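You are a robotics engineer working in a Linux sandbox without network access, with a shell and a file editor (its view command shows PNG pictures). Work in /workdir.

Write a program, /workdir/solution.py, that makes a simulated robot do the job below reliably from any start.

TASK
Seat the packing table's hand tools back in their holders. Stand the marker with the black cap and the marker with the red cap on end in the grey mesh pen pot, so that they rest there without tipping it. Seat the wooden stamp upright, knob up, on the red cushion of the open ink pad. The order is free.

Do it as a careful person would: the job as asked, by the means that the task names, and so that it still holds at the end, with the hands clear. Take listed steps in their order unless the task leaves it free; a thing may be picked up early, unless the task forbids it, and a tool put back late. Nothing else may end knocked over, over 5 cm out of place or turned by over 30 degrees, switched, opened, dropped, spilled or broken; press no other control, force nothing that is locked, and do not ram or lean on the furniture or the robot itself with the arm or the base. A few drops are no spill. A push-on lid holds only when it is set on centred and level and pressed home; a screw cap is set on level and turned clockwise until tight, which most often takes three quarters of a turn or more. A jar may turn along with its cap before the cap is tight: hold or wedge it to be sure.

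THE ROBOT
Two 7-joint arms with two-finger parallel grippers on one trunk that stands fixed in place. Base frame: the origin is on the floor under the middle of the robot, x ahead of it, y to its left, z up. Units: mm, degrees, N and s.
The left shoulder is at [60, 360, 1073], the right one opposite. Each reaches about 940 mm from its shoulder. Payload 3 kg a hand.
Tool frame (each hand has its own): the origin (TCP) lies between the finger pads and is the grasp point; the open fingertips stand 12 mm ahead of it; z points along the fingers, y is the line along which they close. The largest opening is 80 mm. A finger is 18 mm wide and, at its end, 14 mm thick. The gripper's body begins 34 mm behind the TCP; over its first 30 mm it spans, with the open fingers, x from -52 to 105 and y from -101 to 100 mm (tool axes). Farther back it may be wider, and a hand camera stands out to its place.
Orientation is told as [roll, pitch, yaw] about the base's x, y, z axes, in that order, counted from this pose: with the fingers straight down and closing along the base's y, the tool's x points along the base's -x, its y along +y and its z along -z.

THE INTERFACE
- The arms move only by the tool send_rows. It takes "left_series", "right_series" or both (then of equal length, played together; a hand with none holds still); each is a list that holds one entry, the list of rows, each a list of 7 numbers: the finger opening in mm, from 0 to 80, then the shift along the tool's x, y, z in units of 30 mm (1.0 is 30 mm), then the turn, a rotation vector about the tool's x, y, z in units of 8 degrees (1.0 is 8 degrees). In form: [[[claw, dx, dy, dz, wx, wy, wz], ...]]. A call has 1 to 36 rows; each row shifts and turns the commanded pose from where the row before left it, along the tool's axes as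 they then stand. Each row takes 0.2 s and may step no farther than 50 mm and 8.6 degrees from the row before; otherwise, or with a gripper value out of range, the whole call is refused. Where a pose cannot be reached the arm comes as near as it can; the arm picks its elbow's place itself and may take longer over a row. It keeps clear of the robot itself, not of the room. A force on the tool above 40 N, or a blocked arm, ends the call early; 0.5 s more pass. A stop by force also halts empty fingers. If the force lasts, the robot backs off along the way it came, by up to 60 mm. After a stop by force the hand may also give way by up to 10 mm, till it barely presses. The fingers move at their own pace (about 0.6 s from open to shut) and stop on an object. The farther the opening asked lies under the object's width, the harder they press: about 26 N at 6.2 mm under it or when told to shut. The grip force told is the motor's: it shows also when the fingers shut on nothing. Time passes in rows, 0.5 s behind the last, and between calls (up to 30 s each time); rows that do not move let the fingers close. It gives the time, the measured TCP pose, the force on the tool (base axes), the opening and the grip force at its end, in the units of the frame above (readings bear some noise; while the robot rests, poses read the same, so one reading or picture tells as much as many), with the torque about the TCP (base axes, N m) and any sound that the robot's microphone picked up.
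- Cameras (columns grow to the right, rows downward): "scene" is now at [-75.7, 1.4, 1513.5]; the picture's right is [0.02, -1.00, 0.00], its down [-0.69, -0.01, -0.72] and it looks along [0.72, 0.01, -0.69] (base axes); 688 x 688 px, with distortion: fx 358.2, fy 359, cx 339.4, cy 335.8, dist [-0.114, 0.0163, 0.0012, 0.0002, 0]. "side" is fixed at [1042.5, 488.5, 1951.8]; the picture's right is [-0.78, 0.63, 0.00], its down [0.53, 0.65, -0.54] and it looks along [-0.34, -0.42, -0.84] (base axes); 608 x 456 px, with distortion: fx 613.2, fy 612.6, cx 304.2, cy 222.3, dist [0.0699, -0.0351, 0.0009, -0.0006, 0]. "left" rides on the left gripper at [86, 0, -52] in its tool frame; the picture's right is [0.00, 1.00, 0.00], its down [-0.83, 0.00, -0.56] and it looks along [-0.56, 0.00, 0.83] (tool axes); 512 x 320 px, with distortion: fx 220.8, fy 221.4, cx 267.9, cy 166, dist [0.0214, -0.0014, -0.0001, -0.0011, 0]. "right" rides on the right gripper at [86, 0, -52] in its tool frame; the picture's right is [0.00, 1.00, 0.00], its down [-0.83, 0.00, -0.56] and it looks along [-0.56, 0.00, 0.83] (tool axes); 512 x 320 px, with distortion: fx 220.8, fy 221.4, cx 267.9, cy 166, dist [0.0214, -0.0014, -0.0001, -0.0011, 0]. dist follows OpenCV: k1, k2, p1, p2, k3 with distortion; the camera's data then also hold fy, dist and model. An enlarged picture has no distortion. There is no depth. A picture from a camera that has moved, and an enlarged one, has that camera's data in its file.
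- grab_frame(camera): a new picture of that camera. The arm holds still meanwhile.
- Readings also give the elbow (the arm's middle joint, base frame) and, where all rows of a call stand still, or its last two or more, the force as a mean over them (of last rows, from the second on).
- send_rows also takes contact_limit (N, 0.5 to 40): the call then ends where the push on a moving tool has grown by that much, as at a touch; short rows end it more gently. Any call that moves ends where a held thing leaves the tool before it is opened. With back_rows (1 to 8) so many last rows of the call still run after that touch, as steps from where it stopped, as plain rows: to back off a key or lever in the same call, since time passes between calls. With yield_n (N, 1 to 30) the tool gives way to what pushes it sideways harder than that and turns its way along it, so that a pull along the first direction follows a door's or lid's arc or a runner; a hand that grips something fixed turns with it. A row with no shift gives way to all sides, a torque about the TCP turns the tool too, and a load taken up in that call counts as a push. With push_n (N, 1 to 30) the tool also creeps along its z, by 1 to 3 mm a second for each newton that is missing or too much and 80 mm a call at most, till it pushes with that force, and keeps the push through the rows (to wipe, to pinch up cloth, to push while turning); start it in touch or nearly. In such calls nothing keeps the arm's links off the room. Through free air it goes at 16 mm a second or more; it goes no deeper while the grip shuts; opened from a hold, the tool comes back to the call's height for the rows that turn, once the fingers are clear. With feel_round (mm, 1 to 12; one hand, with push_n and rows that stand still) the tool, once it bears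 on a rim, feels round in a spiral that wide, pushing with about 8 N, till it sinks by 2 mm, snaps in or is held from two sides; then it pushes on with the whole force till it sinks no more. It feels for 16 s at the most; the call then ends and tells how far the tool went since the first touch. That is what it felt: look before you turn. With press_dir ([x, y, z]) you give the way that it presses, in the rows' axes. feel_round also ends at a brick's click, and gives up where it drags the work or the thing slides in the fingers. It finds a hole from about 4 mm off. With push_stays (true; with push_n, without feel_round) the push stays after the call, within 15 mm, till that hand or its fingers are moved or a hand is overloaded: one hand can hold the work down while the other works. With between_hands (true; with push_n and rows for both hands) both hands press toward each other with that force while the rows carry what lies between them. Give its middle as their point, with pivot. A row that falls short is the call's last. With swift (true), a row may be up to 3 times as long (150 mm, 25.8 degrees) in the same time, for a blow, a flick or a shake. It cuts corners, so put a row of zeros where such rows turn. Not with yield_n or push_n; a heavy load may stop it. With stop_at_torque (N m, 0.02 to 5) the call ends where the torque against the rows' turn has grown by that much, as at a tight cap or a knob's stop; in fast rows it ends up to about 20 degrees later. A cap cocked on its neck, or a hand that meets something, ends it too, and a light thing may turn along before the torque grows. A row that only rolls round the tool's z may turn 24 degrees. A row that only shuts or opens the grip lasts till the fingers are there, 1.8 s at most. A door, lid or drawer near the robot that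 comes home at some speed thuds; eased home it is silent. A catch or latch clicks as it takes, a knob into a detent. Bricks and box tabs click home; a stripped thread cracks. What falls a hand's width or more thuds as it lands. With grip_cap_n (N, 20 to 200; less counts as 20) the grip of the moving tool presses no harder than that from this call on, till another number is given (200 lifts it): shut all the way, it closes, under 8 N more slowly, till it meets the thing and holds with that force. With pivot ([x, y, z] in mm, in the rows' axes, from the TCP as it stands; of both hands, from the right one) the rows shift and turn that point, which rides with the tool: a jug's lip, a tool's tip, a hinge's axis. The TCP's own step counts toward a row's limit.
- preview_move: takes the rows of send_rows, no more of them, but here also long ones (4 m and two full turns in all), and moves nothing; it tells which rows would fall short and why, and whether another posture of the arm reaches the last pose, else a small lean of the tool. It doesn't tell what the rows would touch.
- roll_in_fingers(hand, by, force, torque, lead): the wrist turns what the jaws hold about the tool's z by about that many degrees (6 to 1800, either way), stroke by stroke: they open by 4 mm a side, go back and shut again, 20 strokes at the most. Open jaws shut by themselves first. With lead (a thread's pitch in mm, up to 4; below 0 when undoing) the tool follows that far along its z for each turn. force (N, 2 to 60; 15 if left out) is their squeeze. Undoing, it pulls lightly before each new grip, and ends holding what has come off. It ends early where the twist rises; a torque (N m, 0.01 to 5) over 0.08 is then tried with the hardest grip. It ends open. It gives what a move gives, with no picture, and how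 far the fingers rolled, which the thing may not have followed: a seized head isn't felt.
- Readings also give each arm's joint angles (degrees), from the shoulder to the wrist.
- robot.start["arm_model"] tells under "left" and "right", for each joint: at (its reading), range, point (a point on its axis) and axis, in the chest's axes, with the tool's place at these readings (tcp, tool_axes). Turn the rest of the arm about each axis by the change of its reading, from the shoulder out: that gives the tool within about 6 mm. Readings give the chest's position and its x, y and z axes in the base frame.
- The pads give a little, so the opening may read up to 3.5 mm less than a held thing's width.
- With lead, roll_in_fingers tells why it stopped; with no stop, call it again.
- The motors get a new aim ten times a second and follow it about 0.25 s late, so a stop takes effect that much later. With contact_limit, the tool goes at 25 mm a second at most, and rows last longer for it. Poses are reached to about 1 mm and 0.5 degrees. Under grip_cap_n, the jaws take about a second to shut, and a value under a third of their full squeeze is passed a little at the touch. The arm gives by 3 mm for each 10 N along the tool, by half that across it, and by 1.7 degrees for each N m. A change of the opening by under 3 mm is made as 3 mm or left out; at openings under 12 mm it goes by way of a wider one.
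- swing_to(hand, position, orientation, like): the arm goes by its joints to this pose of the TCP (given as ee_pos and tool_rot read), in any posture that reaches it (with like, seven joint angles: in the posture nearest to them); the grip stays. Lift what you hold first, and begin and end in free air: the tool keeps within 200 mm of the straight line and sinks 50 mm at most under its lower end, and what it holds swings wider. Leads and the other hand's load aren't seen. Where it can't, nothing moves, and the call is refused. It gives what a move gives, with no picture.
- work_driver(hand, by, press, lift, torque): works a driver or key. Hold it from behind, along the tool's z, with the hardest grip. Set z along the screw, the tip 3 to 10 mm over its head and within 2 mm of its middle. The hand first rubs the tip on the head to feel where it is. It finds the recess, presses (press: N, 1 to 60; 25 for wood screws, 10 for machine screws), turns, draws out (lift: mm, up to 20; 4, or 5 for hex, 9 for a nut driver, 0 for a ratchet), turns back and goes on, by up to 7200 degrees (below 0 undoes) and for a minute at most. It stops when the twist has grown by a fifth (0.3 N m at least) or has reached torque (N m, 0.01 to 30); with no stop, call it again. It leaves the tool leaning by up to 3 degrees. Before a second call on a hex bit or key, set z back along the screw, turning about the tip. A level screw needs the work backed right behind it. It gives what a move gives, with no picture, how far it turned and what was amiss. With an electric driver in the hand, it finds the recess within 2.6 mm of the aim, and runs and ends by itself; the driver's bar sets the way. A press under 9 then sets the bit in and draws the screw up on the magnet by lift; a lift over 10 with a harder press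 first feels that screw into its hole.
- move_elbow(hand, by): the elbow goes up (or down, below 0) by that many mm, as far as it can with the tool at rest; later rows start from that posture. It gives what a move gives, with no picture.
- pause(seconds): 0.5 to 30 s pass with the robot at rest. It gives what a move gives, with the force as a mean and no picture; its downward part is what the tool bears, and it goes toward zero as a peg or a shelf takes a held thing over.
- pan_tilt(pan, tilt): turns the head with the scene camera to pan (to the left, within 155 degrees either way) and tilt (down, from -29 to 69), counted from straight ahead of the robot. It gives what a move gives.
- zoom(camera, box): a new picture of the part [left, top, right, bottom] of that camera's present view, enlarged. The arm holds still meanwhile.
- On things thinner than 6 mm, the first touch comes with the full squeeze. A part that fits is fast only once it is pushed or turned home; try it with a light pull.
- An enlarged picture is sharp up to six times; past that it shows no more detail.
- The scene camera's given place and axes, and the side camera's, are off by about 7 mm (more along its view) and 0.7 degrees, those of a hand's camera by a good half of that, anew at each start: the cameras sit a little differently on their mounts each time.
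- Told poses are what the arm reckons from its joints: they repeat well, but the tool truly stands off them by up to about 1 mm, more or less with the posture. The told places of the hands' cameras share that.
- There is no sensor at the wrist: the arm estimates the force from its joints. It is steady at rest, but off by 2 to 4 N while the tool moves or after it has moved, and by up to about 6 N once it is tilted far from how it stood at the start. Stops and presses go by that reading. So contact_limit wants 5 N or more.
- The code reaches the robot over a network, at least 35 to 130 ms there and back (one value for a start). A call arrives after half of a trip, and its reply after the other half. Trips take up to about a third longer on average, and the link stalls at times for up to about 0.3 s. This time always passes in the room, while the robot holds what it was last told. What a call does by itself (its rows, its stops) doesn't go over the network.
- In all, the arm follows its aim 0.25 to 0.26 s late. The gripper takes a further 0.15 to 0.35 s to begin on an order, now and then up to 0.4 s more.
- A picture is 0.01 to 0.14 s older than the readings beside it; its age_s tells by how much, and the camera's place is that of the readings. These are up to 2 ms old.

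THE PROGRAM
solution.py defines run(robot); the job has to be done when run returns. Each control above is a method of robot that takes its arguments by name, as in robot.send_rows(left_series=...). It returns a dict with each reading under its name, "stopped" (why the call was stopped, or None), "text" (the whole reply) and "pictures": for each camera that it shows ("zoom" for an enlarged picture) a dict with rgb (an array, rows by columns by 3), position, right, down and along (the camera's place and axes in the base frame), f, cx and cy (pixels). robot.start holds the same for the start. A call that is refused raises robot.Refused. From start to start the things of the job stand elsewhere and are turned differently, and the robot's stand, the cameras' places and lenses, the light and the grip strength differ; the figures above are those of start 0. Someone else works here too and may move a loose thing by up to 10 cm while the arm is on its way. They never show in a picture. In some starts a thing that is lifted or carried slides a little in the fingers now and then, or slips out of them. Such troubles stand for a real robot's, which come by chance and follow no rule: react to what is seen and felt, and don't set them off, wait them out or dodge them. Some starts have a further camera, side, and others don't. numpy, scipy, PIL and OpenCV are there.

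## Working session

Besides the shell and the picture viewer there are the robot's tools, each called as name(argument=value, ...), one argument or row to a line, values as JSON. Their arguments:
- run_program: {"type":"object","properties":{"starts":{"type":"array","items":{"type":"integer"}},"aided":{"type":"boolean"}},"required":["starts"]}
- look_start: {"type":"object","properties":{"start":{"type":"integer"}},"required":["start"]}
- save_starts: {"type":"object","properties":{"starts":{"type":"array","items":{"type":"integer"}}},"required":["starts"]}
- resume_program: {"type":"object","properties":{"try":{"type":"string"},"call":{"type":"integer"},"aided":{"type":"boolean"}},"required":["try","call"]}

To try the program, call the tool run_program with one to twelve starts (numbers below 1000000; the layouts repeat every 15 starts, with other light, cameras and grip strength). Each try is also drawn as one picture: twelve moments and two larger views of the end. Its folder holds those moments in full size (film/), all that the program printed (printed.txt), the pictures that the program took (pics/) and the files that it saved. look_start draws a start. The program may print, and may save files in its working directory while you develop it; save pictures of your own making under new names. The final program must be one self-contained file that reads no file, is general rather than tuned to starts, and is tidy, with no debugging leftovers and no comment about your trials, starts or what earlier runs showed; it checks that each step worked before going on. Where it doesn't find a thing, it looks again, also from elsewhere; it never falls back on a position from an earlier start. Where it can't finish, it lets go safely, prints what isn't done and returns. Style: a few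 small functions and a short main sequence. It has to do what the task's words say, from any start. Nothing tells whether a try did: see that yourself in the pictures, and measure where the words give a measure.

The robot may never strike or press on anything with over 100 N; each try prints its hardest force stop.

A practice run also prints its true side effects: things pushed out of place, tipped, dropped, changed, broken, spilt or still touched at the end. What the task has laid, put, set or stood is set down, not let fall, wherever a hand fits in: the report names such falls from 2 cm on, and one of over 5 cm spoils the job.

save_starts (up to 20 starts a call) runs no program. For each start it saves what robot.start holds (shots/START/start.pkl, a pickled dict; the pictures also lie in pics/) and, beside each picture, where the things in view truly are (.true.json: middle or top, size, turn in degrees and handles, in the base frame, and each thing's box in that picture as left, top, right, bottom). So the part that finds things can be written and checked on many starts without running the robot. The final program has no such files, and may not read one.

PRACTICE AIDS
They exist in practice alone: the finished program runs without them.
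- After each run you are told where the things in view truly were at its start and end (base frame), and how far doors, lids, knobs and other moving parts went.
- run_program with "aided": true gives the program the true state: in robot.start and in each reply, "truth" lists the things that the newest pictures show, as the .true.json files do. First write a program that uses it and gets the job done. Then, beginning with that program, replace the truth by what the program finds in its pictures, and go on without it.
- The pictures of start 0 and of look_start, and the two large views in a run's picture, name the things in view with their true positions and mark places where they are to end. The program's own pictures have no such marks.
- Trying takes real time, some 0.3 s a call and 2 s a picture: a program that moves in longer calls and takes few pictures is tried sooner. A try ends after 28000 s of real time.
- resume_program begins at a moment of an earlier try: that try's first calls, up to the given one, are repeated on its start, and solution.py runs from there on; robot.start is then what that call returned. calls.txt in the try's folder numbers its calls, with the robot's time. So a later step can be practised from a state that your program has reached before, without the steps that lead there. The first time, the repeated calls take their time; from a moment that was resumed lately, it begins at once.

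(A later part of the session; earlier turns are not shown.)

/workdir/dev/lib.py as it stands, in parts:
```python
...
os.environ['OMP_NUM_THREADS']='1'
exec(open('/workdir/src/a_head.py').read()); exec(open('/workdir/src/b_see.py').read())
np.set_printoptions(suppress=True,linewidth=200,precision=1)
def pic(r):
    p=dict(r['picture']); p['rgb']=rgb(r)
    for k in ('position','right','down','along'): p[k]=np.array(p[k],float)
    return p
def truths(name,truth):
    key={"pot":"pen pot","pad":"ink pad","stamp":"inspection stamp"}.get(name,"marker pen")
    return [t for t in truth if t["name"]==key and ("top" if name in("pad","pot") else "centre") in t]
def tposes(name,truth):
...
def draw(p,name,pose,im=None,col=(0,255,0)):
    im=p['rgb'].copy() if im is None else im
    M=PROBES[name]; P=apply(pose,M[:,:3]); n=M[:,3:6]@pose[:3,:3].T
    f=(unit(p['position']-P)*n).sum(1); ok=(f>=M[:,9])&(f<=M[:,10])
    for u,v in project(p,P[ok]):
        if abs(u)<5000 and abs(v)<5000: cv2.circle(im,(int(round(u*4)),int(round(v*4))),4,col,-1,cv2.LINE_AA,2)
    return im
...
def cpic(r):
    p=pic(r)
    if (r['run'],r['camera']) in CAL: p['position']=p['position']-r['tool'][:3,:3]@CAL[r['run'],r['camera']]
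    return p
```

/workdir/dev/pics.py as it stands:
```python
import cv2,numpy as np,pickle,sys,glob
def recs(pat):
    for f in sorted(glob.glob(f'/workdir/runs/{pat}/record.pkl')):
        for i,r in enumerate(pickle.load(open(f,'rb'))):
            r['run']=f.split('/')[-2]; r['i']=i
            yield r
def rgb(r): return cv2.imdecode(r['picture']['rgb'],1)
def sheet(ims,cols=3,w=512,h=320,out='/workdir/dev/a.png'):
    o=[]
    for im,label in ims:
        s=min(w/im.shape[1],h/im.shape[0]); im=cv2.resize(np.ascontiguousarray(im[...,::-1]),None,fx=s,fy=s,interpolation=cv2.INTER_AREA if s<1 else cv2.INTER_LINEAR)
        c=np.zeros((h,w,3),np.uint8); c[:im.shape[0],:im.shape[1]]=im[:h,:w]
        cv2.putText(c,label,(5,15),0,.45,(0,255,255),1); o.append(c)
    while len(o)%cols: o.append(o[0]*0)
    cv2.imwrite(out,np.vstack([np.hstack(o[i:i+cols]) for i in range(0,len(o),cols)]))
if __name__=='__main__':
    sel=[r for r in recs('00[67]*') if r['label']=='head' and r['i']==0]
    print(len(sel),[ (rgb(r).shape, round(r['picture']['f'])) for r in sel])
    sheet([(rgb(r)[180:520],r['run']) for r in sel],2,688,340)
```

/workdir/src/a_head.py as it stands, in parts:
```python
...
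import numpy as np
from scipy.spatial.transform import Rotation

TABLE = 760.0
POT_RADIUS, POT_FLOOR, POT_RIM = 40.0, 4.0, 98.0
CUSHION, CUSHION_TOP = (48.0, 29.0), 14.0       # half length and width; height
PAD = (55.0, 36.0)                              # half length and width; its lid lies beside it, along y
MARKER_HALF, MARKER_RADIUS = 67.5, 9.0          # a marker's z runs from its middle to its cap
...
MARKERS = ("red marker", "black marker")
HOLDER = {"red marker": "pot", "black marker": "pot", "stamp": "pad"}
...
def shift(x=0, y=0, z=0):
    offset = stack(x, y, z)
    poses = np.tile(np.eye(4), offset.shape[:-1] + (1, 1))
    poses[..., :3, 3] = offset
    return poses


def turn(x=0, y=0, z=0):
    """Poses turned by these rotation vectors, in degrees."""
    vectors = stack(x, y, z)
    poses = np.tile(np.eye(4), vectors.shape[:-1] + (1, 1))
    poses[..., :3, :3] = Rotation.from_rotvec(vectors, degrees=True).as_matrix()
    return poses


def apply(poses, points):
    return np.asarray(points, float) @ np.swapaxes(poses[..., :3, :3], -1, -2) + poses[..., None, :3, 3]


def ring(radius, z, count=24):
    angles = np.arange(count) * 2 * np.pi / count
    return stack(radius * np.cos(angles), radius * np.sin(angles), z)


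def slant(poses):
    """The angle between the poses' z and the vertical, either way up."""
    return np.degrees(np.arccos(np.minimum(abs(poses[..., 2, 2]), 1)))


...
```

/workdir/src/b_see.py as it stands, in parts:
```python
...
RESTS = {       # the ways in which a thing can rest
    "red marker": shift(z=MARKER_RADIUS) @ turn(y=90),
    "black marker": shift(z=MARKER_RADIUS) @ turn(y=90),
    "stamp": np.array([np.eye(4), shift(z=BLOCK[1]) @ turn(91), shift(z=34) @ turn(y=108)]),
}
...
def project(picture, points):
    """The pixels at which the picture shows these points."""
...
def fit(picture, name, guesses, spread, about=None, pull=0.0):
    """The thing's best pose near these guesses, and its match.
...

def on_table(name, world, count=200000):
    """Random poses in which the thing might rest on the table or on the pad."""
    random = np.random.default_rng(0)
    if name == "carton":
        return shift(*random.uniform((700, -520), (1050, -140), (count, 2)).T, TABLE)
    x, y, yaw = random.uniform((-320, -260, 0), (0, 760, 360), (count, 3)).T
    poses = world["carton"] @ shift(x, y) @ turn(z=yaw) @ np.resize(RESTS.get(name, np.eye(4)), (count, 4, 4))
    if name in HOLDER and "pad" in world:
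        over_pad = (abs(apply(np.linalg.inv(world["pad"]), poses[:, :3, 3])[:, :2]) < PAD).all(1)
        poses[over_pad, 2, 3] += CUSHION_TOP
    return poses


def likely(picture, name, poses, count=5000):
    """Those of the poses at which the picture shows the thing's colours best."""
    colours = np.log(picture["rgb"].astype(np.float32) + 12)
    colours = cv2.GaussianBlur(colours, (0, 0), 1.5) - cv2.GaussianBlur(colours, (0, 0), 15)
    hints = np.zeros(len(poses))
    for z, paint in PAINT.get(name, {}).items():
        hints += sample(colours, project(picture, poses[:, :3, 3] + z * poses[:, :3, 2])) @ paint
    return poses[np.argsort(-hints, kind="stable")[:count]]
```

```bash
cd /workdir/dev && cat > t7.py <<'E'
from lib import *
from multiprocessing import Pool
R=list(recs('00[67]*'))
def one(run):
    rs=[r for r in R if r['run']==run]
    second=[r['i'] for r in rs if r['label']=='head'][1]
    rs=[r for r in rs if r['i']<second]
    truth=sum((r['truth'] for r in rs),[])
    p=pic([r for r in rs if r['label']=='head'][0]); world={}
    for n in ('carton','pad','pot','stamp','red marker','black marker'):
        world[n]=fit(p,n,likely(p,n,on_table(n,world)),(14,14,0,0,0,{'carton':2,'pot':0}.get(n,20)))[0]
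    txt=run+'\n'; D=[];E={}
    for n in list(world)[1:]:
        near=lambda label:min((r for r in rs if r['label']==label and r['name'].split()[-1]==n.split()[-1]),key=lambda r:np.linalg.norm(project(pic(r),world[n][:3,3])-np.array(rgb(r).shape[1::-1])/2))
        z,s=fit(pic(near('headzoom')),n,world[n],(10,10,0,0,0,0 if n=='pot' else 15))
        r=near('parkzoom'); h,s2=fit(cpic(r),n,z,(45,45,0,0,0,0 if n=='pot' else 4))
        g=min(tposes(n,truth),key=lambda g:np.linalg.norm(g[:3,3]-z[:3,3]))
        D.append((h-z)[:2,3]); E[n]=(z-g)[:2,3]
        txt+=f"   {n:12s} head {s:.2f} {E[n]} {r['camera']} {s2:.2f} {(h-g)[:2,3]}\n"
    d=np.median(D,0)
    return txt+'   after: '+' '.join(str(np.round(e+d).astype(int)) for e in E.values())
with Pool(2) as P:
    for t in P.map(one,sorted({r['run'] for r in R})): print(t)
E
time python t7.py
```

```text
006_start0
   pad          head 0.59 [ 9.3 34.5] left 0.85 [-0.9  3. ]
   pot          head 0.55 [13.4 32.3] left 0.69 [ 0.  -0.8]
   stamp        head 0.59 [14.5 27.6] right 0.52 [2.3 0.9]
   red marker   head 0.71 [15.7 29. ] right 0.74 [4.5 3.8]
   black marker head 0.63 [11.5 26.8] right 0.69 [0.9 1.4]
   after: [-2  8] [2 6] [3 1] [4 2] [0 0]
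007_start1
   pad          head 0.79 [ 5.9 -2.8] left 0.83 [ 1.4 -2.5]
   pot          head 0.53 [ 6.8 -7.8] left 0.62 [ 5.5 -8.5]
   stamp        head 0.51 [ -1.4 -10. ] right 0.52 [-9.7 -4.9]
   red marker   head 0.78 [ 0.1 -8.8] right 0.77 [-6.  -5.9]
   black marker head 0.72 [ 7.3 -5.8] left 0.71 [ 1.3 -4.5]
   after: [ 0 -2] [ 1 -7] [-7 -9] [-6 -8] [ 1 -5]
007_start2
   pad          head 0.88 [11.5  0.3] left 0.80 [-0.6 -1.5]
   pot          head 0.60 [15.4  2.3] left 0.67 [ 2.2 -5.2]
   stamp        head 0.63 [14.9  2.7] right 0.56 [2.8 0. ]
   red marker   head 0.78 [15.2  0.7] right 0.77 [4.1 0. ]
   black marker head 0.71 [13.4  1.5] left 0.69 [ 0.8 -2.6]
   after: [-1 -2] [3 0] [3 0] [ 3 -2] [ 1 -1]
007_start3
   pad          head 0.84 [-10.8  -5.8] left 0.89 [-1.   3.2]
   pot          head 0.66 [-9.2 -3.5] right 0.65 [6.  4.9]
   stamp        head 0.44 [-20.    4.9] right 0.52 [ 3.4 -0.1]
   red marker   head 0.71 [-11.2   1.2] right 0.78 [5.1 0.4]
   black marker head 0.78 [-9.2 -3.6] left 0.75 [-1.4  5.8]
   after: [4 3] [6 5] [-5 13] [ 4 10] [6 5]
007_start4
   pad          head 0.81 [-18.5  15.5] left 0.82 [ 4.3 -2.9]
   pot          head 0.57 [-14.6   9.2] right 0.67 [4.2 2.5]
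   stamp        head 0.52 [-19.3   8.5] right 0.62 [ 0.9 -0.3]
   red marker   head 0.78 [-18.8  11.3] right 0.75 [1.8 1.8]
   black marker head 0.65 [-18.3  12.4] left 0.71 [ 3.  -2.4]
   after: [2 6] [6 0] [ 1 -1] [2 2] [2 3]
007_start5
   pad          head 0.85 [ 8.4 -1.4] left 0.82 [3.3 0.9]
   pot          head 0.71 [18.1  0.8] right 0.70 [-0.8  0.1]
   stamp        head 0.61 [16.7  1.5] right 0.56 [-1.2 -0.6]
   red marker   head 0.82 [17.7  0.1] right 0.75 [-1.  -1.8]
   black marker head 0.67 [11.2  0.1] left 0.65 [ 3.6 -3.9]
   after: [-10  -3] [ 0 -1] [-1  0] [ 0 -2] [-7 -2]
007_start6
   pad          head 0.86 [-18.3  -6.9] left 0.80 [-1.1 -1.7]
   pot          head 0.65 [-14.8  -5.3] right 0.64 [-1.1 -0.8]
   stamp        head 0.61 [-16.9  -2.5] right 0.52 [-3.4 -0.4]
   red marker   head 0.80 [-15.1  -4.5] right 0.76 [-1.8 -1.1]
   black marker head 0.77 [-16.1  -5.1] right 0.63 [-2.9 -4.1]
   after: [-5 -3] [-1 -2] [-3  1] [-2 -1] [-3 -2]
007_start7
   pad          head 0.69 [4.6 7. ] left 0.83 [0.3 0.4]
   pot          head 0.52 [9.5 3.2] right 0.62 [0.9 1.9]
   stamp        head 0.57 [ 4.3 -0.9] right 0.57 [-1.5 -0.2]
   red marker   head 0.67 [4.7 2.6] right 0.77 [-0.5  1.4]
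   black marker head 0.68 [8.8 3.8] left 0.66 [ 1.4 -0.5]
   after: [-1  6] [4 2] [-1 -2] [-1  1] [3 3]
007_start8
   pad          head 0.76 [ 8.9 -5.2] left 0.82 [-4.  -1.4]
   pot          head 0.53 [14.  -9.9] right 0.59 [2.6 4.6]
   stamp        head 0.52 [ 16.5 -17.9] right 0.61 [-1.9  1. ]
   red marker   head 0.65 [ 10.2 -10.6] right 0.76 [0.9 3.2]
   black marker head 0.62 [ 6.4 -7.7] left 0.76 [-1.8 -2.2]
   after: [-3  9] [3 4] [ 5 -4] [-1  3] [-5  6]
real	0m45.318s
user	1m19.191s
sys	0m1.906s
```

```bash
cd /workdir/dev && cat > t8.py <<'E'
from lib import *
S=[r for r in recs('00[67]*') if r['label']=='headzoom' and r['name']=='pot' and any(t['tilt']>30 for t in truths('marker',r['truth']))]
print(len(S),rgb(S[0]).shape)
sheet([(rgb(r),f"{r['run']} {r['i']} "+str([t['tilt'] for t in truths('marker',r['truth'])])) for r in S[:20]],5,330,330)
E
python t8.py
```

```text
42 (688, 688, 3)
```

View /workdir/dev/a.png

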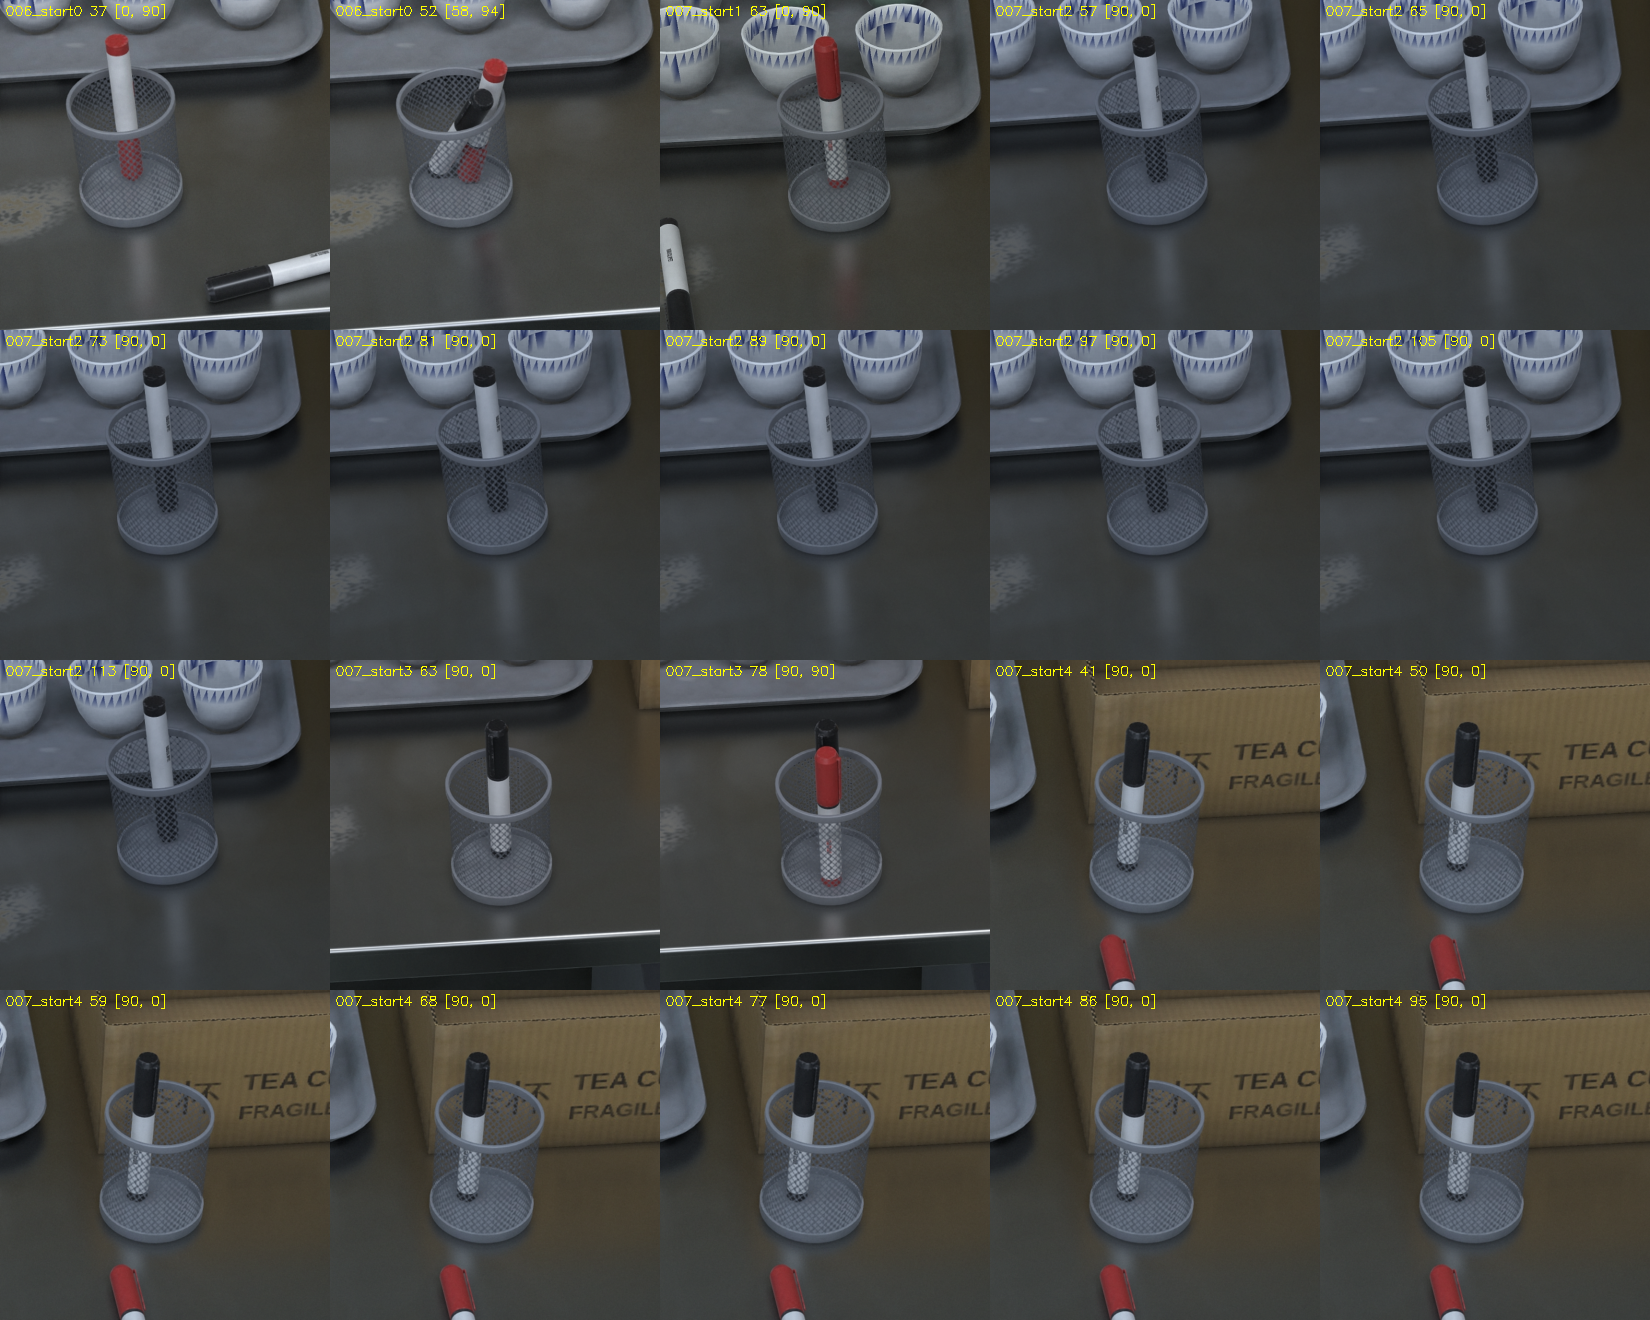

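```bash
cd /workdir && python - <<'E'
import re
s=open('src/a_head.py').read()
s=s.replace('''    poses = np.tile(np.eye(4), vectors.shape[:-1] + (1, 1))
    poses[..., :3, :3] = Rotation.from_rotvec(vectors, degrees=True).as_matrix()
    return poses
''','''    poses = np.tile(np.eye(4), (vectors.size // 3, 1, 1))
    poses[:, :3, :3] = Rotation.from_rotvec(vectors.reshape(-1, 3), degrees=True).as_matrix()
    return poses.reshape(*vectors.shape[:-1], 4, 4)
''')
s=s.replace('''def ring(''','''def distance(poses, other):
    return np.linalg.norm(poses[..., :2, 3] - other[..., :2, 3], axis=-1)


def ring(''')
s=s.replace("from scipy.spatial","from scipy.optimize import least_squares\nfrom scipy.spatial")
open('src/a_head.py','w').write(s)
s=open('src/b_see.py').read()
i=s.index('def on_table'); j=s.index('def likely')
s=s[:i]+'''def resting(name, world, count=200000):
    """Random poses in which the thing might rest: on the table, on the pad or in the pot."""
    random = np.random.default_rng(0)
    if name == "carton":
        return shift(*random.uniform((700, -520), (1050, -140), (count, 2)).T, TABLE)
    x, y, yaw = random.uniform((-320, -260, 0), (0, 760, 360), (count, 3)).T
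    poses = world["carton"] @ shift(x, y) @ turn(z=yaw) @ np.resize(RESTS.get(name, np.eye(4)), (count, 4, 4))
    if name in HOLDER:
        over_pad = (abs(apply(np.linalg.inv(world["pad"]), poses[:, :3, 3])[:, :2]) < PAD).all(1)
        poses[over_pad, 2, 3] += CUSHION_TOP
    if name in MARKERS:
        foot, top = random.uniform(-29, 29, (2, 2, count // 10))
        lean = np.degrees(np.arctan((top - foot) / (POT_RIM - POT_FLOOR)))
        inside = (shift(*foot, POT_FLOOR + 1) @ turn(-lean[1], lean[0]) @ shift(z=MARKER_HALF)
                  @ turn(random.choice((0, 180), count // 10)))
        poses = np.vstack([poses, world["pot"] @ inside[np.maximum(np.hypot(*foot), np.hypot(*top)) < 30]])
    return poses


'''+s[j:]
open('src/b_see.py','w').write(s)
E
cd dev && cat > t9.py <<'E'
from lib import *
from multiprocessing import Pool
R=list(recs('00[67]*'))
S=[];seen=set()
for r in R:
    if r['label']=='headzoom' and r['name']=='pot':
        k=(r['run'],str([t['centre'] for t in truths('marker',r['truth']) if t['tilt']>30]))
        if k not in seen: seen.add(k); S.append(r)
def one(r):
    p=pic(r); g=tposes('pot',r['truth'])[0]; im=p['rgb'].copy()
    pot,s=fit(p,'pot',g,(45,45,0,0,0,0)); d=(pot-g)[:3,3]
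    world={'carton':shift(900,-300,TABLE),'pot':pot,'pad':shift(0,0,0)}
    txt=f"{r['run']} {r['i']} pot {s:.2f} "+str([t['tilt'] for t in truths('marker',r['truth'])])
    for n,col in zip(MARKERS,((0,255,0),(255,255,0))):
        C=resting(n,world); C=C[distance(C,pot)<100]
        pose,s=fit(p,n,likely(p,n,C),(14,14,0,0,0,20)); draw(p,n,pose,im,col)
        G=tposes(n,r['truth']); e=min((pose[:3,3]-d-g[:3,3] for g in G),key=np.linalg.norm) if G else 0
        txt+=f" | {n[:3]} {s:.2f} sl{slant(pose):.0f} {np.round(e)}"
    return txt,im
with Pool(2) as P: out=P.map(one,S)
for o in out: print(o[0])
sheet([(o[1],o[0][:14]) for o in out[:25]],5,330,330)
E
time python t9.py
```

```text
006_start0 9 pot 0.53 [0, 0] | red 0.24 sl90 [202. 144.   0.] | bla 0.22 sl90 [200. 102.   0.]
006_start0 37 pot 0.49 [0, 90] | red 0.63 sl2 [5. 0. 1.] | bla 0.46 sl3 [5. 1. 1.]
006_start0 52 pot 0.51 [58, 94] | red 0.42 sl16 [-1.  0. -0.] | bla 0.38 sl31 [ 6. -2. -2.]
007_start1 9 pot 0.51 [0, 0] | red 0.21 sl90 [ 149. -145.    0.] | bla 0.25 sl90 [142. -95.   0.]
007_start1 63 pot 0.46 [0, 90] | red 0.65 sl2 [-1.  2.  1.] | bla 0.39 sl2 [-0.  2.  1.]
007_start2 9 pot 0.57 [0, 0] | red 0.32 sl90 [207.   8.   0.] | bla 0.38 sl90 [216. -41.   0.]
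007_start2 57 pot 0.54 [90, 0] | red 0.56 sl7 [8. 0. 1.] | bla 0.58 sl1 [-2. -1.  1.]
007_start3 9 pot 0.61 [0, 0] | red 0.69 sl90 [-1. -0.  0.] | bla 0.79 sl90 [-1. -1.  0.]
007_start3 63 pot 0.58 [90, 0] | red 0.45 sl24 [-9.  0. -4.] | bla 0.58 sl2 [-3. -0.  1.]
007_start3 78 pot 0.57 [90, 90] | red 0.61 sl1 [-3.  1.  1.] | bla 0.31 sl10 [-5. -8.  0.]
007_start4 9 pot 0.56 [0, 0] | red 0.29 sl90 [83.  2.  0.] | bla 0.25 sl90 [223. -18.   0.]
007_start4 41 pot 0.50 [90, 0] | red 0.44 sl1 [1. 3. 1.] | bla 0.71 sl2 [1. 3. 1.]
007_start4 110 pot 0.50 [90, 90] | red 0.56 sl11 [ 4. -3.  0.] | bla 0.75 sl2 [ 1. -0.  1.]
007_start5 9 pot 0.65 [0, 0] | red 0.81 sl90 [-1. -0.  0.] | bla 0.44 sl90 [-1.  1.  0.]
007_start5 54 pot 0.59 [90, 0] | red 0.48 sl0 [-3. -0.  1.] | bla 0.60 sl9 [ 6. -3.  1.]
007_start6 9 pot 0.61 [0, 0] | red 0.30 sl90 [ 180. -141.    0.] | bla 0.29 sl90 [ 180. -141.    0.]
007_start6 62 pot 0.56 [90, 0] | red 0.60 sl1 [-2.  1.  1.] | bla 0.64 sl1 [-1.  1.  1.]
007_start7 9 pot 0.53 [0, 0] | red 0.33 sl90 [70. 43.  0.] | bla 0.26 sl90 [230.  10.   0.]
007_start7 41 pot 0.50 [90, 0] | red 0.48 sl2 [-3.  3.  1.] | bla 0.70 sl0 [-3.  3.  1.]
007_start8 9 pot 0.49 [0, 0] | red 0.28 sl90 [237. -81.   0.] | bla 0.28 sl90 [209. 107.   0.]
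007_start8 67 pot 0.45 [90, 0] | red 0.53 sl2 [-1.  0.  1.] | bla 0.66 sl2 [-1. -0.  1.]
007_start8 82 pot 0.44 [90, 90] | red 0.59 sl2 [-0. -1.  1.] | bla 0.53 sl2 [-1. -1.  1.]
real	1m25.269s
user	1m17.496s
sys	0m3.196s
```

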